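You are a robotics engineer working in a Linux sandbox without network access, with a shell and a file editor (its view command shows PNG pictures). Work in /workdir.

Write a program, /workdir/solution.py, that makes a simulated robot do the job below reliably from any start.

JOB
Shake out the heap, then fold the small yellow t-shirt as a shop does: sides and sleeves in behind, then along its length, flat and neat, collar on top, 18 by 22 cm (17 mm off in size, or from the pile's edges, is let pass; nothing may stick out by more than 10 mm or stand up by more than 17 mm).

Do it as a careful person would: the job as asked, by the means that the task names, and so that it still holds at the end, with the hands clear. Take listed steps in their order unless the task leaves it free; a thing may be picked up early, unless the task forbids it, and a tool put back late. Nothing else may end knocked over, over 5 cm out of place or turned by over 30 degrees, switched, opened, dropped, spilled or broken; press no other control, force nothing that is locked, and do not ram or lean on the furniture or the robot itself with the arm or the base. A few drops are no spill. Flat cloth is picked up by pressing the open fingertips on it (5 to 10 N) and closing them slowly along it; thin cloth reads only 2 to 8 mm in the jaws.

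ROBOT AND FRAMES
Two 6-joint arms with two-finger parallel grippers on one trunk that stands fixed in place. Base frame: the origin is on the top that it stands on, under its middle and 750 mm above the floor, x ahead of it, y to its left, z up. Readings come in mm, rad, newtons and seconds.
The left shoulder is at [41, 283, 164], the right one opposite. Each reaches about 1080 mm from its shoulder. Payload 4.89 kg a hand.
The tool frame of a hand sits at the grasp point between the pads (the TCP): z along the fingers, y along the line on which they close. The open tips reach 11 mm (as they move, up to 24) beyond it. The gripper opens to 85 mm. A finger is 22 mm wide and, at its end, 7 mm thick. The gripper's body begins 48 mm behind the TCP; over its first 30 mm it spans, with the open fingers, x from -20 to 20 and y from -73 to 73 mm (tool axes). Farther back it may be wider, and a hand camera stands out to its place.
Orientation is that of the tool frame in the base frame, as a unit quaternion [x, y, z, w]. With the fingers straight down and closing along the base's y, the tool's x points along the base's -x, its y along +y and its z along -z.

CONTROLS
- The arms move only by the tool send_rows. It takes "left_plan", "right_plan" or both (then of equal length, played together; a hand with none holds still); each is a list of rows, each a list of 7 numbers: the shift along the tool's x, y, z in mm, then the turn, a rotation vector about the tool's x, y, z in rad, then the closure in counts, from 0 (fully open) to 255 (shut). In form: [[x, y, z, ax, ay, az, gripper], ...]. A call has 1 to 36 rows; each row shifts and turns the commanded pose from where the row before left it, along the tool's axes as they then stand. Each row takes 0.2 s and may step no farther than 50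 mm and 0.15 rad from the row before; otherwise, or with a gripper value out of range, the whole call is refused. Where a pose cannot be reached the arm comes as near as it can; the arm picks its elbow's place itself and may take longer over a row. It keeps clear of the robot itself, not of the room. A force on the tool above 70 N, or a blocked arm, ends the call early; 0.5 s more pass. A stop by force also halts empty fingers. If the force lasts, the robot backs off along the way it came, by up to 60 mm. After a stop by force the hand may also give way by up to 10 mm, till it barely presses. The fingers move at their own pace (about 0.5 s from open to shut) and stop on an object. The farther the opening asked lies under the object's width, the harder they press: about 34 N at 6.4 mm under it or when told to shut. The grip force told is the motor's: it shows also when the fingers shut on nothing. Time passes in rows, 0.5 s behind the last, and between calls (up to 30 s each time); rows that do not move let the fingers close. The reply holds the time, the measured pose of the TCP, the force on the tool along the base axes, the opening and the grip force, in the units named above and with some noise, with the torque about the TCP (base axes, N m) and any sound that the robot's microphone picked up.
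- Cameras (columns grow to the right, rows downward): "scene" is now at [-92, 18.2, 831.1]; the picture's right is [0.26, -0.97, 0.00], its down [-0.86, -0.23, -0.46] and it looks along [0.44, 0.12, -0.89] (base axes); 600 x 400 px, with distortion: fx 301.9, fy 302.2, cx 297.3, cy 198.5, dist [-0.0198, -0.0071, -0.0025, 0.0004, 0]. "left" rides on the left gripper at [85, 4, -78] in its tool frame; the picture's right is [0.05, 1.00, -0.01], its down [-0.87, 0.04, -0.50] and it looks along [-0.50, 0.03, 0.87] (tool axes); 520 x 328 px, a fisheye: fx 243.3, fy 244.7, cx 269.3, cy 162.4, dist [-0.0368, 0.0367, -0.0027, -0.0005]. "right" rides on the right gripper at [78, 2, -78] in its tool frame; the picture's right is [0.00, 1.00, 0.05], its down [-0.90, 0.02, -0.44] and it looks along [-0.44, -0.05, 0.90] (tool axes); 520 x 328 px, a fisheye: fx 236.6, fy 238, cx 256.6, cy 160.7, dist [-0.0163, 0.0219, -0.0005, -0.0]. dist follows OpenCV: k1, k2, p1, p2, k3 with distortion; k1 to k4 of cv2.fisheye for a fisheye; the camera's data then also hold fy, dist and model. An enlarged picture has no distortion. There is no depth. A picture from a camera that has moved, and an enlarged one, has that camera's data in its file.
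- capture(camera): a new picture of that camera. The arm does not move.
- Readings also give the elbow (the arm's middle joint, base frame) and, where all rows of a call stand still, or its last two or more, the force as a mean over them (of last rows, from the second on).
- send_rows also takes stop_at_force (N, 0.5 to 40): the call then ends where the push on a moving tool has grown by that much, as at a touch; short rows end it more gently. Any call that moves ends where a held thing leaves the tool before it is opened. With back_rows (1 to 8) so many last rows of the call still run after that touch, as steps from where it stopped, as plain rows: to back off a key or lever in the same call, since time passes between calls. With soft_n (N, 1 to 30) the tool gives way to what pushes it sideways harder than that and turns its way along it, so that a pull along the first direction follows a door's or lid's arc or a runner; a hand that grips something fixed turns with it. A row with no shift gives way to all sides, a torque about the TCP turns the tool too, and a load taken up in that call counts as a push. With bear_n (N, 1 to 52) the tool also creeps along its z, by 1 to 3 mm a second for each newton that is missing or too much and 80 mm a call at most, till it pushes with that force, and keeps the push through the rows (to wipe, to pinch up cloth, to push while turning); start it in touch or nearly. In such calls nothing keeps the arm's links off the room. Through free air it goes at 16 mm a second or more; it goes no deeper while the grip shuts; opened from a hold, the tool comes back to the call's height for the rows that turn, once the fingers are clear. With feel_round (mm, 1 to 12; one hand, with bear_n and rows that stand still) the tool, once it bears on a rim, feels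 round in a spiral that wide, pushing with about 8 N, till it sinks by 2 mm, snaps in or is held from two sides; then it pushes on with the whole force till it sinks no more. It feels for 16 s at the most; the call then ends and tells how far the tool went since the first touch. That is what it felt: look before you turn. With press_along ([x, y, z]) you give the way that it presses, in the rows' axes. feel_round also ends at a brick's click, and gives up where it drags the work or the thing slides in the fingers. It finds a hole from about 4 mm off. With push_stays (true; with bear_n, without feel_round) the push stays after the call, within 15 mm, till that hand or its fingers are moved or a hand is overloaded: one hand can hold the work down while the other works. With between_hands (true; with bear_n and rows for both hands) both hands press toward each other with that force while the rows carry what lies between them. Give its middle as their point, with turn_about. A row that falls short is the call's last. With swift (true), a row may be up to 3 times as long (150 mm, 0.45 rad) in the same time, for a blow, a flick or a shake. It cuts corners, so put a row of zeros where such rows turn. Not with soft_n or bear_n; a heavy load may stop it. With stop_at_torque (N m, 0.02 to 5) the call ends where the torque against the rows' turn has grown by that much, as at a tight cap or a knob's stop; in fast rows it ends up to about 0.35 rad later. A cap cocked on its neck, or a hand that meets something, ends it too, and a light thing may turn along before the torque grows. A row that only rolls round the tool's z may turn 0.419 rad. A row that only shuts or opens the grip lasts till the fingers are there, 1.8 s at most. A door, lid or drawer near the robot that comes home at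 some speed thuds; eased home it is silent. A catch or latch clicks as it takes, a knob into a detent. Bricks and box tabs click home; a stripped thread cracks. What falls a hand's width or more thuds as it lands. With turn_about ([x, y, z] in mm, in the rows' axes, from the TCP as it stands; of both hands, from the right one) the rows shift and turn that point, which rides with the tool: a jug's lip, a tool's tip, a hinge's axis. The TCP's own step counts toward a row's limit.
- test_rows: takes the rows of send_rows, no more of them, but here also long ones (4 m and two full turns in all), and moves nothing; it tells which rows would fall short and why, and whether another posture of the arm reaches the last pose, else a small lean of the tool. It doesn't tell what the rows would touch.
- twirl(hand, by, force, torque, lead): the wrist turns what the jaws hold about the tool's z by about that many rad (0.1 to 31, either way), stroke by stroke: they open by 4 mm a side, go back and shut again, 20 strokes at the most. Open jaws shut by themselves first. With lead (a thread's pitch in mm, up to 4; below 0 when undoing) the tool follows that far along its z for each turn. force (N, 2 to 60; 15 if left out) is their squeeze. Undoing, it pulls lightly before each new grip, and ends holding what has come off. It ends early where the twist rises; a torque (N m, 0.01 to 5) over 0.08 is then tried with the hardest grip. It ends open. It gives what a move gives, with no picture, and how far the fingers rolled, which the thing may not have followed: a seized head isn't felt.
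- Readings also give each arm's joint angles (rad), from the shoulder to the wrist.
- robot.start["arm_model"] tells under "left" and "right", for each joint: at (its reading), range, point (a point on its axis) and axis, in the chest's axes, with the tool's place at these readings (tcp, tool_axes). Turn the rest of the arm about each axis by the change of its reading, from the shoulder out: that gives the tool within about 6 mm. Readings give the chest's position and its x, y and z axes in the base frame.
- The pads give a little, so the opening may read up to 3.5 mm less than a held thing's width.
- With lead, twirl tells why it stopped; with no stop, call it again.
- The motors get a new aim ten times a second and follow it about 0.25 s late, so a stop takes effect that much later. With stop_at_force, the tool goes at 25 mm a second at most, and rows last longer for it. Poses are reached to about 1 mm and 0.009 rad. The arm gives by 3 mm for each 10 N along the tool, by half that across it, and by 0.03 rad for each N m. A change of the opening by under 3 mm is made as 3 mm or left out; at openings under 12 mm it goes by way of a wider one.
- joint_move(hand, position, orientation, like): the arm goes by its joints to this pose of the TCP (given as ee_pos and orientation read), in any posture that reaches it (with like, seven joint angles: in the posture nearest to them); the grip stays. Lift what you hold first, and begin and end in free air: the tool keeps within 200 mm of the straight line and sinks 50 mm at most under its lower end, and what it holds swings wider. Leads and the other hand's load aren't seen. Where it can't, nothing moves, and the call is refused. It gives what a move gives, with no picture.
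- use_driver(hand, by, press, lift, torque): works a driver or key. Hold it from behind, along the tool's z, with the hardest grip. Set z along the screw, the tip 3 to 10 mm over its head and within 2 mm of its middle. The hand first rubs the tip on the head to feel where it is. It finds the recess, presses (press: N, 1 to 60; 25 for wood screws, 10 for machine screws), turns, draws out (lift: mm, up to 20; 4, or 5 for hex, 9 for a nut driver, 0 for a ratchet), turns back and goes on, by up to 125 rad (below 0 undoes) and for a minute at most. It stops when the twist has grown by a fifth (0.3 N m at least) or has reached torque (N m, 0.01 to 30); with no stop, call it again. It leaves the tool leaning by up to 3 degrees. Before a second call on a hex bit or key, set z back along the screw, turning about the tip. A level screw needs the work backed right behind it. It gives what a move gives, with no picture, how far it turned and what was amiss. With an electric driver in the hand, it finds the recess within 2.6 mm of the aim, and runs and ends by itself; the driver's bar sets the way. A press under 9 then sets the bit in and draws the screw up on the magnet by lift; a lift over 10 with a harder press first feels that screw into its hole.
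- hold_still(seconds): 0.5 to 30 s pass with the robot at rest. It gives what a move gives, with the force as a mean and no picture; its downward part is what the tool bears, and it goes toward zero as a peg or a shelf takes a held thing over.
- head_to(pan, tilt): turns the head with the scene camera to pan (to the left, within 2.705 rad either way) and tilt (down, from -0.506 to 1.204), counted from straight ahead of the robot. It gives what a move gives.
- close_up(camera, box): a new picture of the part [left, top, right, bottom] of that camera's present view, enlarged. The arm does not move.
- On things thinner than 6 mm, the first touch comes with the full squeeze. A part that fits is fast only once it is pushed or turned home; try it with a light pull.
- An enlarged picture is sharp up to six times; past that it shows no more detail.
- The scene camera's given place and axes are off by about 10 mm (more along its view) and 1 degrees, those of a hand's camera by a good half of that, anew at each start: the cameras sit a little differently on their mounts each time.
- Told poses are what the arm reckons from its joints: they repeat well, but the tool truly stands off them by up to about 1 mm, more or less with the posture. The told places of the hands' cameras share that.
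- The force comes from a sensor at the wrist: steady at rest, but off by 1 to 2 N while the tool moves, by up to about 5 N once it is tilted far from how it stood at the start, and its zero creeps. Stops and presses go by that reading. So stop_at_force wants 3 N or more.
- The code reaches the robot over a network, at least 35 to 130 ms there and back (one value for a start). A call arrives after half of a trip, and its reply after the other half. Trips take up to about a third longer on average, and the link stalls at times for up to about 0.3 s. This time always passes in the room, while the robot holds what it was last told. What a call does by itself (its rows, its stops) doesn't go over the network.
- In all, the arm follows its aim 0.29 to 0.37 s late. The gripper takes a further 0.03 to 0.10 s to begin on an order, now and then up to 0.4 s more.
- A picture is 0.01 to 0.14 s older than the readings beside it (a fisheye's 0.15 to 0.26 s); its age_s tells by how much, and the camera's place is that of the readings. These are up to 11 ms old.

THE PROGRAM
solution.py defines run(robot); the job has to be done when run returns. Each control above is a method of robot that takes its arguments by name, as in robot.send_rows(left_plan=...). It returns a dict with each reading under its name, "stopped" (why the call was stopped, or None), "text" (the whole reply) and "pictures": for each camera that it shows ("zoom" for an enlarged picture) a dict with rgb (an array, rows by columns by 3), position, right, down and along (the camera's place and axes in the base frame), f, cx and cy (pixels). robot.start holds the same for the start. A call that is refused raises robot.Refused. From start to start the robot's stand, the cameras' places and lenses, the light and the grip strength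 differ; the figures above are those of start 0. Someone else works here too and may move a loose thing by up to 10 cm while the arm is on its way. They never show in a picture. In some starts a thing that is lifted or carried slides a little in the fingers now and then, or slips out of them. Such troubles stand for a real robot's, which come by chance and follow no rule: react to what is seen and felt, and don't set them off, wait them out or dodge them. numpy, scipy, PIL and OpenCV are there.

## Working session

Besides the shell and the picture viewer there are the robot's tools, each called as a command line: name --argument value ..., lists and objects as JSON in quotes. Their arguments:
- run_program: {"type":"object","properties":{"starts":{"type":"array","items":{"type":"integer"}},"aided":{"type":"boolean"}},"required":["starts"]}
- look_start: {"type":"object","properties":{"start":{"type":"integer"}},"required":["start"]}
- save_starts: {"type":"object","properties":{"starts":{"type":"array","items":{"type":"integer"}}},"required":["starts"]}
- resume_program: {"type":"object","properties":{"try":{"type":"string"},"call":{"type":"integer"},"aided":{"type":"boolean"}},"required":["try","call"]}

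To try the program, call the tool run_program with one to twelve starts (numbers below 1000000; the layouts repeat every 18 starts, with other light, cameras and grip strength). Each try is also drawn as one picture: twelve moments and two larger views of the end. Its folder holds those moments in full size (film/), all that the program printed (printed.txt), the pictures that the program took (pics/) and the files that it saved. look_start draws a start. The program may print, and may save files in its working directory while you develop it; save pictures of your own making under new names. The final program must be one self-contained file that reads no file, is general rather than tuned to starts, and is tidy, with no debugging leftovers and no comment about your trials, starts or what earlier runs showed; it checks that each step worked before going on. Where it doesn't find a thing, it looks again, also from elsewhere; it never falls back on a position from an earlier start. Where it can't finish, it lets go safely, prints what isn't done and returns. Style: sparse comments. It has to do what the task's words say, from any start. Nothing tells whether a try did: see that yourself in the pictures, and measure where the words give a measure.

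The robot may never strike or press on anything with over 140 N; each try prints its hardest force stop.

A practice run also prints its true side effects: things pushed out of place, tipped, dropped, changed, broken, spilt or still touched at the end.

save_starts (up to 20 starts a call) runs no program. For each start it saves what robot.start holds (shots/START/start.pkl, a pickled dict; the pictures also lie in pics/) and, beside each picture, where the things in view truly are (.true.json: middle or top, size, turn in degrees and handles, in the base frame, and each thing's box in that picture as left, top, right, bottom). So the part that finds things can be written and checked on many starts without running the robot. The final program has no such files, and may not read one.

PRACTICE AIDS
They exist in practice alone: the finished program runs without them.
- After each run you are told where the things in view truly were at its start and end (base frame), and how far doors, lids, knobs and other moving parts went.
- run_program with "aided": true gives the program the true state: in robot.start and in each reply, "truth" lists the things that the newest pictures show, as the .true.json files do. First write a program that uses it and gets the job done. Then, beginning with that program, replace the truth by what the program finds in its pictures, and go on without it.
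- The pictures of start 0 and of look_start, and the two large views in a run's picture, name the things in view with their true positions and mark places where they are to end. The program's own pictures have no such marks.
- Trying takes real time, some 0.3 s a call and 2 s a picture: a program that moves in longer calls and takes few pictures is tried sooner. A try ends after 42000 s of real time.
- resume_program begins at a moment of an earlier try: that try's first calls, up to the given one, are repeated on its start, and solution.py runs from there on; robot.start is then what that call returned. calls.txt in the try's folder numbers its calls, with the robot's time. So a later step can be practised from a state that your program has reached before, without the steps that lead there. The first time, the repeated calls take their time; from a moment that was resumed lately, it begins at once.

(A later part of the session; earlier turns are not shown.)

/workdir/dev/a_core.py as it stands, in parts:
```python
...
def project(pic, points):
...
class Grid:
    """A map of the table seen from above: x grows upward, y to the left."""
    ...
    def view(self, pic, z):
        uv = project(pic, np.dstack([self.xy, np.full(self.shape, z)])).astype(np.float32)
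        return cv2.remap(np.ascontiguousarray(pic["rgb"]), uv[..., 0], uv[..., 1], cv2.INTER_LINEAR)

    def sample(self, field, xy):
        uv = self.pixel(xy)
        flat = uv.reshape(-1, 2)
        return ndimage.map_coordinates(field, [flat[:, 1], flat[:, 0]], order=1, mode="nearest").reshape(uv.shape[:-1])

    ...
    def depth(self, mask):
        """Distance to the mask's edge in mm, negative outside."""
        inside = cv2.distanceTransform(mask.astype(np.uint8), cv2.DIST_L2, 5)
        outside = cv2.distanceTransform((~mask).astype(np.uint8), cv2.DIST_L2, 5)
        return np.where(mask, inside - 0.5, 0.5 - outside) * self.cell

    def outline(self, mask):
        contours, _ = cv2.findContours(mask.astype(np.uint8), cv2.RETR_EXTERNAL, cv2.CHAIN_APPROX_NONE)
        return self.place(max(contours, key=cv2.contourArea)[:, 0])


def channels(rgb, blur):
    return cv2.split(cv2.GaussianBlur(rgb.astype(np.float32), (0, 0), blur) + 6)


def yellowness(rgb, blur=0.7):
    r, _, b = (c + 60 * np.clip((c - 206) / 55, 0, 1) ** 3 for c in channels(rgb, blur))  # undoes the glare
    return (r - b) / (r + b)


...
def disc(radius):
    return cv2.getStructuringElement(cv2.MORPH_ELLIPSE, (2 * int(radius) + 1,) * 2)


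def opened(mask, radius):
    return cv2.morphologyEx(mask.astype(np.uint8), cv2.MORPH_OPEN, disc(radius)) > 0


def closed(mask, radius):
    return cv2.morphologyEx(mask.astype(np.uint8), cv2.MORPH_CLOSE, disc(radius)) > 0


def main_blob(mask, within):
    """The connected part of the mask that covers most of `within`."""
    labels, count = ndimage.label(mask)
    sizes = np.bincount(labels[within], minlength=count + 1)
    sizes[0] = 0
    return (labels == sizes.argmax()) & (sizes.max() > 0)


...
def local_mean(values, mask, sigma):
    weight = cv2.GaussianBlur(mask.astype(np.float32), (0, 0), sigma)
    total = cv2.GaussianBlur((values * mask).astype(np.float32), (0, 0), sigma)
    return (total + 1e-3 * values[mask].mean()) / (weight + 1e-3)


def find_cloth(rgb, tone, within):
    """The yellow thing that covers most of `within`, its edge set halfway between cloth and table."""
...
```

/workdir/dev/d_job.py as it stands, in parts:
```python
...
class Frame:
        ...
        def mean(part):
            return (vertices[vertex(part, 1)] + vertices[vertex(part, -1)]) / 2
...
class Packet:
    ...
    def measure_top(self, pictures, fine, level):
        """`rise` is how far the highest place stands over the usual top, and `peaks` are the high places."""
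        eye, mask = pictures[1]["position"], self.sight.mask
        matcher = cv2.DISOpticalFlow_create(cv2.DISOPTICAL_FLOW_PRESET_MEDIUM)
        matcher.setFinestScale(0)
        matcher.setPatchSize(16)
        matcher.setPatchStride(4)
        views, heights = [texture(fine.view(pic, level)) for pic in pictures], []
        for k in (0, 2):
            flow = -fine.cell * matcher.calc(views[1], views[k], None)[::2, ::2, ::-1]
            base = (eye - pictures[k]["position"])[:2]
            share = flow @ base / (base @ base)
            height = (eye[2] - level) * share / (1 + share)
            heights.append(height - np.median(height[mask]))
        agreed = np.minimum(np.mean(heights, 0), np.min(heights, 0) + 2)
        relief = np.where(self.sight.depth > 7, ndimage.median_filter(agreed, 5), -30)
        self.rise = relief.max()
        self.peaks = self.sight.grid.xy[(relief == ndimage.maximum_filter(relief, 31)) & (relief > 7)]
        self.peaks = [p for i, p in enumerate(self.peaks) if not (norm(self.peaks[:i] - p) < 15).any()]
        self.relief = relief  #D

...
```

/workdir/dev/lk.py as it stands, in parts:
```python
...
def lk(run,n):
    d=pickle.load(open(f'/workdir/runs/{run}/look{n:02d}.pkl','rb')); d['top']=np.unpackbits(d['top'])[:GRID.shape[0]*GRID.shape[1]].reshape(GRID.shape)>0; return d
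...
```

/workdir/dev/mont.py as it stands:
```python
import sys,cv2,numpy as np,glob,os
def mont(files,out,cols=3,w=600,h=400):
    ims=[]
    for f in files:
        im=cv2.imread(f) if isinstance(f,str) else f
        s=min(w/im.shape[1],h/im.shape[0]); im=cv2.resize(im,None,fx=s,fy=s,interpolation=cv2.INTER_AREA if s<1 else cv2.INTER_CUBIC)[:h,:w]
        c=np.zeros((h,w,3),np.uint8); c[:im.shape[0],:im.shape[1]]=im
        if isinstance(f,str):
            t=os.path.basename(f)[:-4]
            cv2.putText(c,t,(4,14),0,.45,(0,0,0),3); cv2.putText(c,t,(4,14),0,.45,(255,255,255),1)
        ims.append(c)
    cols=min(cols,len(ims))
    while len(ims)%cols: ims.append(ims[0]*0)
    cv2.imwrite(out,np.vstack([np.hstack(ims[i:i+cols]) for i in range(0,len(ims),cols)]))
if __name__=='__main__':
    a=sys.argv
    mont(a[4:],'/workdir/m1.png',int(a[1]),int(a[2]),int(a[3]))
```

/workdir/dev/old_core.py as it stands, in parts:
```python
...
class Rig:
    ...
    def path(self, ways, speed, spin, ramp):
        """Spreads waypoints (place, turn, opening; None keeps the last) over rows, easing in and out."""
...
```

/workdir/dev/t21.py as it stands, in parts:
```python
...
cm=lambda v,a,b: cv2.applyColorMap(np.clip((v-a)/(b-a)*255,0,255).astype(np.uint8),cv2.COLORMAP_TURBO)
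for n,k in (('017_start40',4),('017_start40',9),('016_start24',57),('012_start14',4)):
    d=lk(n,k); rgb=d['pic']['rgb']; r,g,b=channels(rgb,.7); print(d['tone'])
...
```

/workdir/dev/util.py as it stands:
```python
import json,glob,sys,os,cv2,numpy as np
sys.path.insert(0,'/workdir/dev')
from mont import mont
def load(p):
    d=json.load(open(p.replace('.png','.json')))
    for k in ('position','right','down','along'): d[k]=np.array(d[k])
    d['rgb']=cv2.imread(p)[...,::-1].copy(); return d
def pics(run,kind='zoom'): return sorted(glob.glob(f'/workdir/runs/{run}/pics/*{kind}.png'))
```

View /workdir/m1.png

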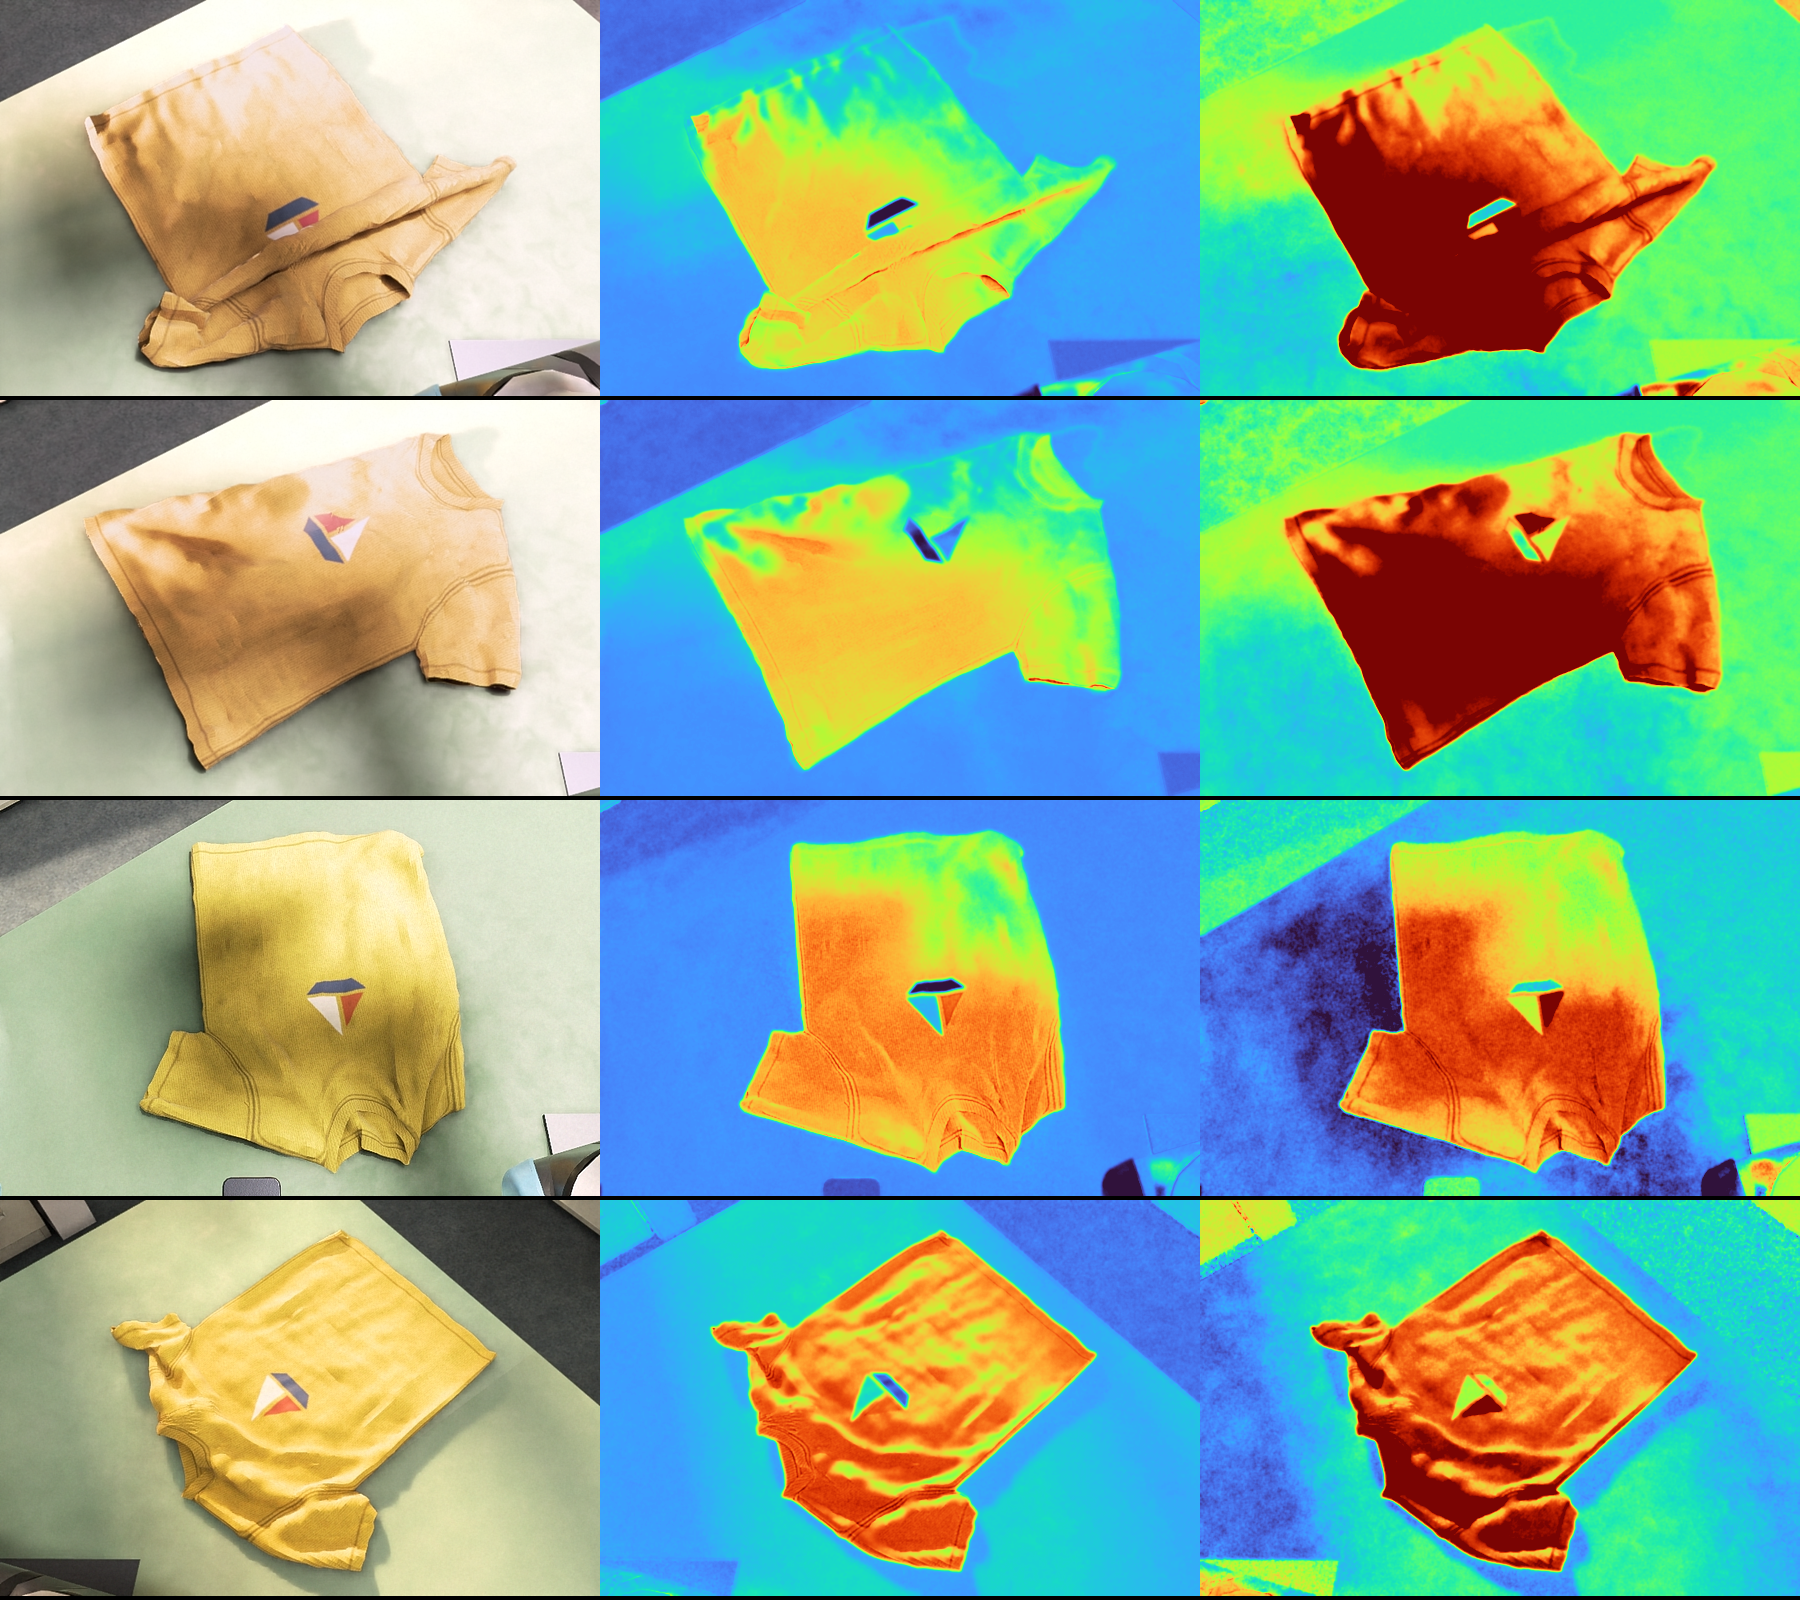

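View /workdir/m2.png

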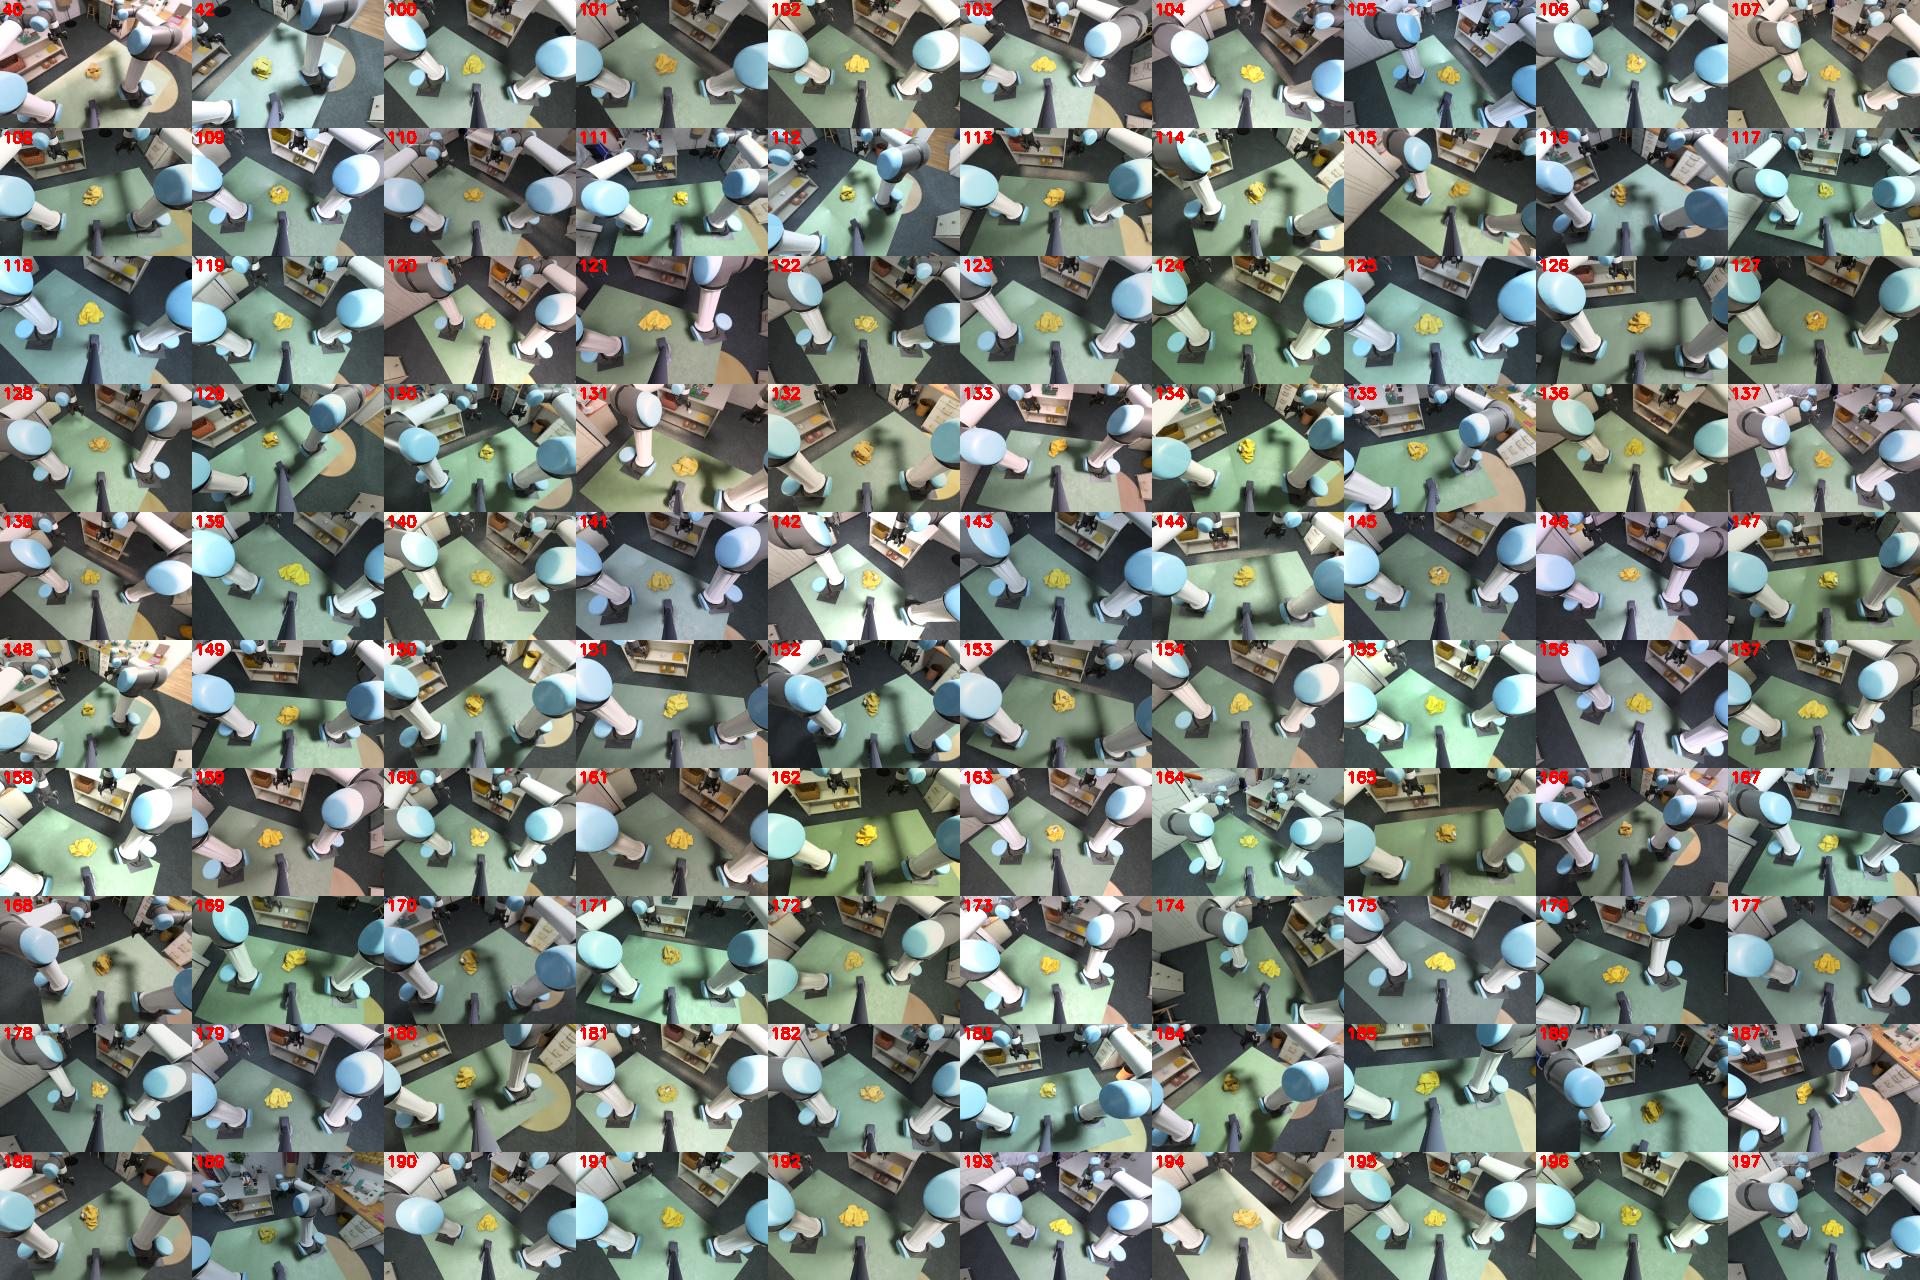

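```bash
cd /workdir && cat > /tmp/t.py <<'E'
exec(open('/workdir/dev/lk.py').read())
import os
for run in ('017_start40',):
    fs=sorted(glob.glob(f'/workdir/runs/{run}/pics/*.png'))
    P=np.array([(480,-100,-3),(400,-350,-3),(200,-250,-3),(150,100,-3),(350,200,-3),(450,130,-3)],float)
    for f in fs[:34]:
        pic=load(f); uv=np.round(project(pic,P)).astype(int); im=cv2.GaussianBlur(pic['rgb'],(0,0),2)
        print(os.path.basename(f),int(im.mean()),*[im[v,u] if 0<=u<im.shape[1] and 0<=v<im.shape[0] else '-' for u,v in uv])
E
python /tmp/t.py; python dev/mont.py 3 600 400 runs/017_start40/pics/000_{scene,left,right}.png shots/142/pics/000_{scene,left,right}.png shots/158/pics/000_scene.png shots/194/pics/000_scene.png runs/017_start40/pics/003_scene.png
```

```text
000_left.png 125 [253 247 221] [177 178 144] - - - [254 254 234]
000_right.png 135 [170 179 146] - - - [1 1 1] [244 248 218]
000_scene.png 141 [227 185 123] [136 137 116] [123 126 108] [171 177 154] [221 214 187] [241 230 207]
003_scene.png 138 [172 127  79] [216 218 198] [170 175 153] [147 152 133] [189 185 152] [209 198 161]
004_scene.png 138 [171 126  78] [216 218 198] [170 175 152] [147 152 132] [189 184 151] [209 198 161]
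006_zoom.png 176 - - - [210 212 192] - -
007_zoom.png 126 - - [153 158 137] - - -
008_scene.png 144 [230 190 129] [145 141 135] [132 136 117] [169 175 152] [50 44 44] [235 225 199]
010_zoom.png 175 - - - - [247 238 219] [255 250 235]
011_zoom.png 163 [247 212 165] [106 108  87] - - - -
019_scene.png 139 [178 133  82] [217 219 198] [172 177 154] [147 152 132] [189 185 151] [210 198 161]
020_zoom.png 164 [212 158  86] - - - - [244 228 199]
022_scene.png 142 [232 193 136] [152 154 132] [126 130 112] [176 182 159] [220 213 187] [240 229 205]
028_scene.png 139 [187 141  87] [217 218 198] [172 177 154] [147 151 132] [189 184 151] [209 197 161]
029_zoom.png 164 [218 165  90] - - - - [243 228 198]
031_scene.png 142 [122 112 109] [183 201 201] [207 209 189] [127 132 113] [219 213 186] [240 229 206]
042_scene.png 138 [228 222 196] [216 218 197] [170 175 153] [149 154 134] [197 179 140] [207 195 159]
043_zoom.png 158 [255 247 231] - - [181 186 162] [226 216 184] [244 228 198]
045_scene.png 146 [240 233 213] [222 223 204] [114 118 100] [176 181 158] [222 204 170] [240 229 206]
057_scene.png 138 [242 206 162] [213 212 192] [195 148  91] [147 153 133] [189 185 152] [209 197 161]
058_zoom.png 186 [246 227 214] [243 239 226] [221 173 102] [179 185 160] - [243 227 197]
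060_scene.png 150 [243 215 184] [176 179 155] [97 64 37] [176 182 158] [220 213 187] [240 229 206]
065_scene.png 138 [242 206 160] [212 209 187] [206 154  89] [148 152 133] [189 185 151] [209 198 161]
066_zoom.png 186 [247 226 210] [242 237 224] [226 177 108] [179 184 160] - [244 229 199]
068_scene.png 142 [225 169  93] [183 184 159] [102  67  37] [177 184 160] [219 213 186] [241 230 206]
070_scene.png 138 [242 205 159] [212 209 187] [205 154  89] [148 153 134] [189 185 151] [208 197 160]
071_zoom.png 186 [247 225 207] [241 237 223] [226 178 108] [179 184 160] - [244 228 198]
073_scene.png 150 [243 214 182] [138 138 116] [61 40 21] [176 183 159] [216 211 182] [199 186 146]
083_scene.png 138 [237 194 132] [237 192 128] [170 175 152] [148 153 134] [191 187 153] [208 197 160]
084_zoom.png 191 [247 219 188] [247 211 168] [207 210 187] - - -
086_scene.png 144 [199 142  84] [238 193 129] [84 86 70] [55 57 46] [110  98 100] [239 229 206]
093_zoom.png 133 [110  84  54] [247 244 232] [225 224 207] - [241 233 209] [168 117  69]
097_scene.png 139 [241 208 168] [217 219 199] [170 176 153] [209 161  93] [218 179 117] [210 198 161]
098_zoom.png 176 [246 226 214] [246 243 231] [208 211 190] [235 191 120] [238 205 159] [244 228 198]
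```

View /workdir/m1.png

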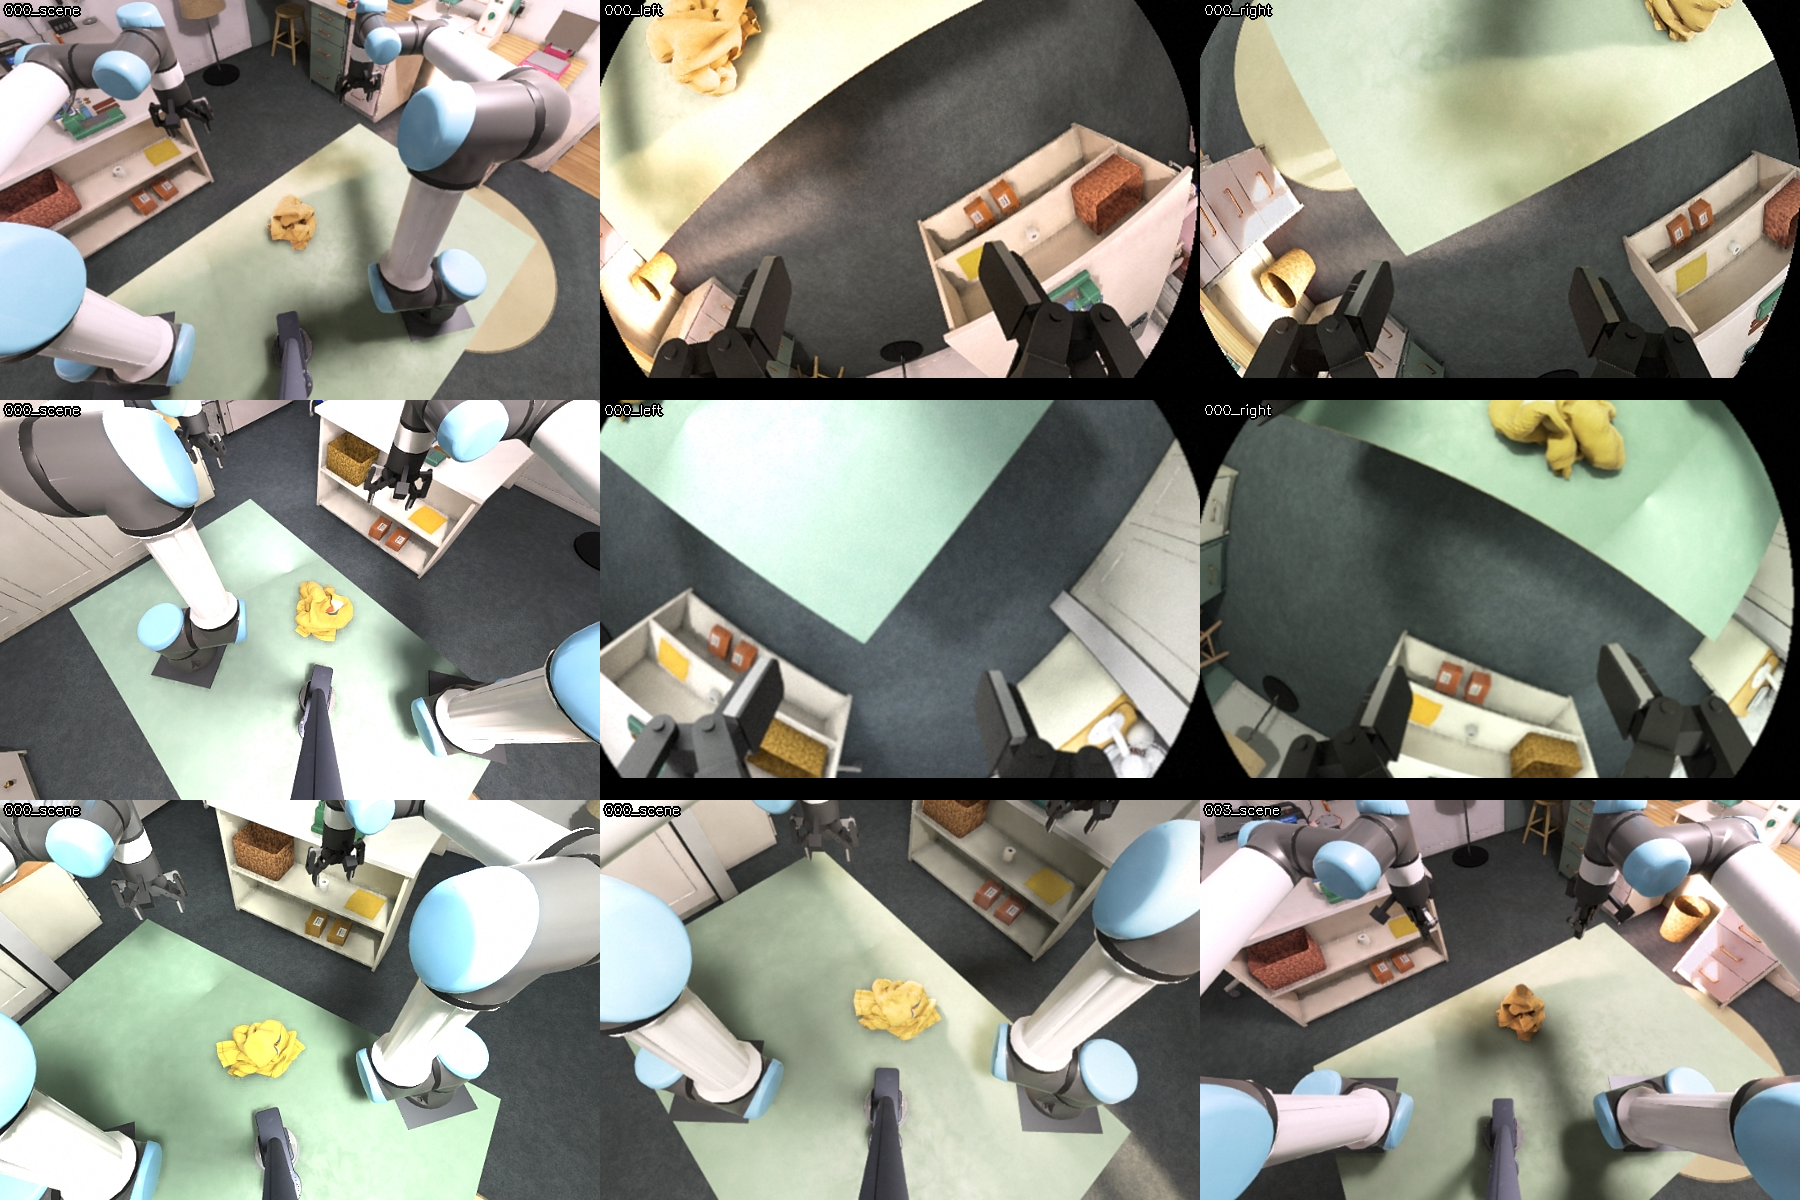

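```bash
cd /workdir && cat > dev/t22.py <<'E'
exec(open('/workdir/dev/lk.py').read())
import os
def pairs(run):
    fs=sorted(glob.glob(f'/workdir/runs/{run}/pics/*.png'),key=lambda f:int(os.path.basename(f).split('_')[0]))
    num=lambda f:int(os.path.basename(f).split('_')[0])
    return [(a,b) for a,b in zip(fs,fs[1:]) if 'scene' in a and 'zoom' in b and num(b)==num(a)+1]
if __name__=='__main__':
  g=Grid(8.0,(0,700),(-500,500))
  for d in sorted(glob.glob('/workdir/runs/01[367]_*')):
    run=os.path.basename(d); o=[]
    for a,b in pairs(run)[:(9 if run!='016_start24' else 70)]:
        A,B=[cv2.GaussianBlur(g.view(load(f),-4),(0,0),1)[...,1] for f in (a,b)]; m=cv2.erode((B>0).astype(np.uint8),disc(4))>0
        hi=m&(A>=np.percentile(A[m],85)); o.append('%d>%d'%(np.median(A[hi]),np.median(B[hi])))
    print(run,*o)
E
python dev/t22.py
```

```text
013_start0 177>206 195>224 212>238 213>238 195>224 185>215 168>192 169>193 168>193
013_start1 180>184 189>196 190>199 187>195 194>202 191>198 195>202 190>198 187>195
013_start12 193>200 192>199 195>203 197>203 198>204 196>202 192>200 191>197 189>196
013_start14 234>230
013_start17 193>195 189>192 190>191 194>196 192>192 194>194 193>194 191>192 189>192
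013_start2 182>199 189>209 193>210 195>212 195>212 194>212 190>209 193>211 194>211
013_start3 150>163 181>199 188>201 184>198 167>182 151>167 151>168 152>168 151>168
013_start4 168>176 170>179 209>222 175>185 176>187 169>180 167>178 150>161 152>162
013_start5 240>249 237>251 246>254 244>253 242>253 238>251 245>253 246>253
013_start7 193>201 197>206 206>212 206>211 205>211 201>208 201>209 206>212 206>212
013_start8 207>207 213>213 214>214 211>211 226>229 228>229 216>217 216>217 233>235
013_start9 198>209 200>212 198>211 201>213 199>211 197>208 195>205 196>205 195>205
016_start18 165>179 189>207 199>216 218>232 216>230 220>232 201>217 189>205 188>204
016_start19 218>228 224>237 230>237 228>235 228>235 226>234 225>233 226>232 226>232
016_start20 210>211 219>221 217>218 216>218 217>219 219>220 216>217 220>221 221>222
016_start21 160>177 174>188 212>229 216>234 206>223 213>231 210>228 192>205 193>205
016_start22 213>222 214>223 225>232 224>232 225>232 219>227 207>217 207>214 207>215
016_start23 172>183 162>175 179>189 178>189 173>186 170>183 168>182 173>185 174>186
016_start24 190>219 199>225 198>224 199>224 199>224 202>226 186>214 205>231 185>213 202>228 203>229 205>231 208>233 173>206 198>224 203>228 208>234 204>229 203>228 181>212 179>210 179>210 179>210 179>210 172>205 194>222 183>214 198>224 189>218 200>225 184>213 194>222 203>228 177>209 191>220 201>227 207>232 206>232 208>233 206>231 204>231 205>230 205>231 207>233 207>234 206>232 206>232 173>205 198>224 195>222 202>228 205>230 201>227 198>225 201>227 204>229 205>231 202>228 204>230 203>229 205>231 202>228 205>232 201>227 165>201 164>201 164>201 164>201
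016_start25 178>188 183>194 183>193 185>194 185>195 185>195 180>192 181>192 179>190
016_start28 201>206 207>212 206>214 211>215 207>214 209>214 205>212 204>212 206>213
016_start31 218>221 218>220 213>216 214>217 218>220 216>218 212>215 213>216 215>217
016_start32 213>215 219>221 209>211 214>216 220>221 215>216 213>215 213>215 214>216
016_start35 172>178 174>180 181>186 180>186 176>181 178>183 175>181 175>182 173>178
017_start36 188>210 195>214 203>223 219>237 214>231 209>228 209>227 209>227 216>233
017_start37 181>199 183>199 183>199 187>200 182>197 178>193 179>194 177>192 179>194
017_start38 214>224 227>237 227>238 224>235 224>234 221>233 226>236 222>232 220>230
017_start39 173>204 217>245 222>247 212>240 209>238 203>234 214>243 217>246
017_start40 229>250 229>250 205>231 231>251 232>252 231>252 228>248 229>250 231>252
017_start41 217>220 210>216 223>224 226>225 223>224 218>221 218>218 220>221 220>222
017_start42 221>232 225>236 225>234 232>243 231>242 227>239 228>240 228>240 229>240
017_start43 172>175 174>177 175>178 177>181 181>183 178>182 174>177 181>183 181>183
017_start44 198>208 208>218 204>214 209>218 211>221 209>219 209>219 209>219 210>220
017_start45 178>190 201>213 203>215 215>225 208>218 219>229 211>222 211>222 199>211
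017_start46 221>228 229>233 221>226 224>229 226>230 225>229 223>228 218>224 220>224
017_start47 177>187 184>194 178>187 180>189 179>188 180>189 181>190 179>189 174>185
```

```bash
cd /workdir && cat > dev/t23.py <<'E'
src=open('/workdir/dev/t22.py').read().split("if __name__")[0]; exec(src)
def find2(rgb, tone, within, sharp=None):
    yellow = yellowness(rgb)
    r, _, _ = channels(rgb, 0.5)
    least = tone + np.interp(r, (232, 250), (0.16, 0.1))
    rough = main_blob(closed(opened((yellow > least) & (r > 30), 1), 2), within)
    core = cv2.erode(rough.astype(np.uint8), disc(3)) > 0
    if core.sum() < 50:
        return np.zeros_like(rough)
    r, g, b = channels(rgb if sharp is None else sharp, 0.5)
    near = cv2.dilate(rough.astype(np.uint8), disc(3)) > 0
    bare = ~near & (np.abs(yellow - tone) < 0.16) & rgb.any(2)
    excess = r - b * local_mean(r / b, bare, 6)
    fine = core | (near & (excess > 0.5 * local_mean(excess, core, 3)))
    cloth = ndimage.binary_fill_holes(main_blob(opened(fine, 1), core))
    bays = opened(ndimage.binary_fill_holes(closed(cloth, 22)) & ~cloth & within, 2)
    blue = opened(bays & (b > 1.05 * g), 1)
    return ndimage.binary_fill_holes(closed(cloth | main_blob(bays, blue), 3)) if blue.sum() > 20 else cloth
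def corr(pic,c):
    t=Rot.from_rotvec(c[:3]); return {**pic,**{n:t.apply(pic[n]) for n in ("right","down","along")},"position":pic["position"]+c[3:]}
def looks(run):
    ps=pairs(run); zs=[cv2.imread(b)[...,::-1] for a,b in ps]
    for k in range(1,1+len(glob.glob(f'/workdir/runs/{run}/look*.pkl'))):
        d=lk(run,k); i=[i for i,z in enumerate(zs) if z.shape==d['pic']['rgb'].shape and (z==d['pic']['rgb']).all()]
        if i: yield k,d,corr(load(ps[i[0]][0]),d['corr'])
if __name__=='__main__':
  ims=[]
  for dd in sorted(glob.glob('/workdir/runs/017_*'))+['013_start5','012_start14','013_start8','016_start22','013_start4']:
    run=os.path.basename(dd); o=[]
    for k,d,plain in looks(run):
        Z=GRID.view(d['pic'],d['z']+3); P=GRID.view(plain,d['z']+3)
        mix=np.where(cv2.erode(Z.max(2),disc(1))[...,None]>0,.3*P+.7*Z,P)
        m0=find_cloth(Z,d['tone'],d['top']); m1=find_cloth(P,d['tone'],d['top']); m2=find2(P,d['tone'],d['top'],mix)
        dep=GRID.depth(m0); e=[GRID.sample(dep,GRID.outline(m))-1 for m in (m1,m2)]
        sh=GRID.xy[m1].mean(0)-GRID.xy[m0].mean(0)
        o.append('(%.0f,%.0f) %.1f/%.1f|%.0f/%.0f'%(*sh,e[0].mean(),e[1].mean(),abs(e[0]).max(),abs(e[1]).max()))
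        if abs(e[1]).max()>8:
            im=np.ascontiguousarray(P[...,::-1]); i,j=np.nonzero(m0|m2)
            for m,c in ((m0,(0,0,255)),(m2,(255,0,0))): cv2.drawContours(im,cv2.findContours(m.astype(np.uint8),0,1)[0],-1,c,1)
            im=im[max(i.min()-8,0):i.max()+8,max(j.min()-8,0):j.max()+8].copy(); cv2.putText(im,f'{run[1:]} {k}',(2,12),0,.45,(0,0,0),1); ims.append(im)
    print(run,*o,sep='  ')
  mont(ims[:30],'/workdir/m1.png',6,310,290)
E
python dev/t23.py
```

```text
017_start36  (2,1) -1.0/-0.2|6/4  (1,1) -1.3/-0.2|6/4  (2,1) -1.3/-0.2|6/6  (2,1) -0.9/-0.1|4/2  (2,1) -1.0/-0.2|6/4  (2,1) -1.1/-0.3|4/2  (2,1) -1.1/-0.3|4/2  (2,1) -1.1/-0.3|6/3  (-0,3) -1.2/-0.2|4/3  (2,1) -1.2/-0.2|4/3
017_start37  (1,1) -0.7/-0.1|4/2  (2,1) -1.2/-0.2|4/3  (2,1) -1.2/-0.2|6/3  (2,1) -1.1/-0.2|6/2  (2,1) -1.3/-0.2|6/4  (2,1) -1.4/-0.2|6/4  (2,1) -1.5/-0.2|6/3  (2,2) -1.1/-0.0|6/4  (2,2) -1.1/-0.1|4/2  (2,2) -1.0/-0.1|4/4
017_start38  (2,1) -1.3/-0.2|4/4  (2,1) -1.2/-0.2|6/3  (1,0) -0.2/-0.1|18/2  (2,1) -1.1/-0.1|4/2  (2,1) -1.1/-0.2|4/2  (2,1) -1.1/-0.1|4/2  (1,1) -0.9/-0.1|4/2  (2,1) -1.1/-0.2|4/2  (2,1) -1.2/-0.2|6/3
017_start39  (3,4) 1.4/-0.5|37/4  (2,1) -1.4/-0.3|6/4  (2,1) -1.5/-0.3|6/4  (3,1) -1.4/-0.4|6/4  (2,0) -1.5/-0.4|6/4  (3,1) -1.6/-0.2|6/3  (3,1) -1.6/-0.5|8/6  (2,0) -1.4/-0.3|8/7
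017_start40  (-15,-22) -1.0/-0.2|11/12  (-15,-22) -1.0/-0.1|12/14  (1,2) -0.8/-0.1|6/2  (13,-9) -5.6/-6.5|57/55  (13,-8) -5.2/-6.4|56/54  (13,-8) -6.2/-6.9|73/73  (9,6) -1.2/-1.0|24/22  (2,-5) -4.7/-4.0|50/48  (3,-12) 0.1/0.5|52/52  (0,-9) 0.4/1.0|50/52
017_start41  (1,1) -0.7/-0.1|4/2  (1,-0) -0.9/-0.1|4/2  (2,1) -0.9/-0.1|4/3  (1,1) -0.8/-0.1|4/2  (2,1) -0.8/-0.1|4/2  (1,1) -0.9/-0.0|4/2  (2,1) -0.8/-0.1|6/6  (2,1) -0.8/-0.2|6/6  (2,1) -0.9/-0.1|6/6  (2,0) -0.9/-0.1|6/6
017_start42  (1,1) -0.6/-0.1|4/2  (1,1) -0.6/-0.0|4/2  (1,1) -0.5/-0.1|3/2  (1,1) -0.5/-0.0|4/4  (1,1) -0.5/-0.0|3/2  (1,1) -0.6/-0.0|3/2  (1,1) -0.7/-0.1|9/3  (1,1) -0.6/-0.1|4/2  (1,2) -0.7/-0.1|4/4  (1,1) -0.6/-0.1|4/4  (1,1) -0.6/-0.0|4/4  (1,1) -0.7/-0.1|4/2
017_start43  (1,1) -0.7/-0.1|4/2  (1,1) -1.1/-0.2|4/4  (1,1) -0.8/-0.1|4/2  (1,1) -0.6/-0.1|3/2  (1,1) -0.7/-0.1|4/2  (1,1) -0.7/-0.1|4/2  (1,1) -0.7/-0.0|4/2  (1,1) -0.5/-0.0|4/2  (1,1) -0.4/-0.0|4/4  (1,1) -0.5/-0.0|3/2  (1,1) -0.5/-0.0|4/2
017_start44  (2,-2) 0.8/1.6|30/32  (1,1) 0.1/-0.1|23/4  (2,1) -0.8/-0.1|4/2  (1,1) -0.8/-0.0|4/2  (2,1) -0.8/-0.1|3/2  (2,1) -1.0/-0.1|4/2  (2,1) -1.0/-0.1|4/2  (3,0) -0.4/0.0|14/6  (3,0) -0.6/-0.0|11/2  (3,0) -0.5/0.1|14/14  (2,0) -0.5/0.2|14/14
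017_start45  (2,1) -1.8/-0.5|7/6  (2,0) -1.7/-0.3|6/3  (2,1) -2.1/-0.3|6/3  (2,2) -1.3/-0.2|6/3  (2,1) -1.4/-0.2|4/2  (2,1) -1.3/-0.2|6/3  (2,0) -1.7/-0.3|6/4  (3,-0) -1.9/-0.5|6/4  (1,3) -2.0/-0.6|6/6
017_start46  (1,1) -0.7/-0.0|3/4  (1,1) -0.7/-0.1|4/2  (2,1) -1.1/-0.1|4/2  (2,1) -1.0/-0.2|6/3  (1,1) -0.9/-0.1|4/2  (1,1) -1.0/-0.1|4/2  (1,1) -1.0/-0.1|4/2  (2,4) 2.6/3.6|48/50  (2,4) 2.9/4.0|51/53  (2,4) 2.8/3.9|50/52  (2,4) 2.9/4.0|51/53
017_start47  (1,1) -0.5/-0.1|4/2  (1,1) -0.6/-0.1|3/2  (1,1) -0.6/-0.1|4/2  (2,1) -0.8/-0.2|4/3  (2,1) -0.6/-0.1|4/2  (2,1) -0.8/-0.1|6/4  (2,1) -0.7/-0.1|6/4  (2,1) -0.7/-0.1|4/3  (1,1) -0.6/-0.1|4/2
013_start5  (1,1) -0.8/-0.1|4/2  (2,1) -1.5/-0.5|6/4  (3,1) -1.2/-0.3|6/3  (2,0) -1.0/-0.2|4/3  (2,1) -1.1/-0.3|4/2  (2,1) -1.2/-0.4|4/3  (2,2) -1.6/-0.3|14/7  (3,3) -1.2/-0.2|7/7
012_start14  (2,2) -1.4/-0.4|11/7  (3,3) -1.6/-0.3|8/6  (2,2) -1.3/-0.3|6/4  (2,1) -1.4/-0.3|6/3  (2,2) -1.6/-0.4|7/4  (3,2) -1.8/-0.4|6/3  (2,2) -1.2/-0.6|8/8  (3,2) -1.8/-0.5|19/8
013_start8  (1,-1) 0.6/2.1|22/31  (1,1) -0.8/-0.1|4/3  (1,1) -0.8/-0.1|4/2  (1,1) -0.8/-0.1|4/2  (1,1) -0.7/-0.1|4/2  (1,1) -0.8/-0.1|4/2  (1,1) -0.9/-0.1|4/2  (2,1) -0.9/-0.1|4/2  (2,1) -0.7/0.3|11/14  (2,1) -1.1/-0.2|4/2  (2,1) -1.2/-0.3|4/2  (2,1) -1.1/-0.2|4/2
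016_start22  (1,1) -0.6/-0.1|4/2  (1,1) -0.9/-0.1|4/2  (1,1) -0.9/-0.1|4/4  (1,1) -1.1/-0.1|4/2  (1,1) -0.9/-0.1|4/2  (2,1) -0.9/-0.1|4/2  (1,1) -0.8/-0.1|4/4  (1,1) -0.9/-0.0|4/4  (-0,2) 1.7/2.6|37/39  (1,1) -0.9/-0.1|6/4
013_start4  (1,1) -1.1/-0.1|6/2  (1,1) -1.4/-0.1|4/2  (1,2) -1.4/-0.2|6/2  (2,1) -1.4/-0.2|4/2  (1,2) -1.4/-0.2|6/4  (2,2) -1.6/-0.3|6/3  (2,2) -1.6/-0.3|6/4  (2,2) -1.4/-0.4|6/4  (2,1) -1.5/-0.3|6/2  (1,2) -1.7/-0.3|6/4  (1,1) -1.7/-0.2|6/4
```

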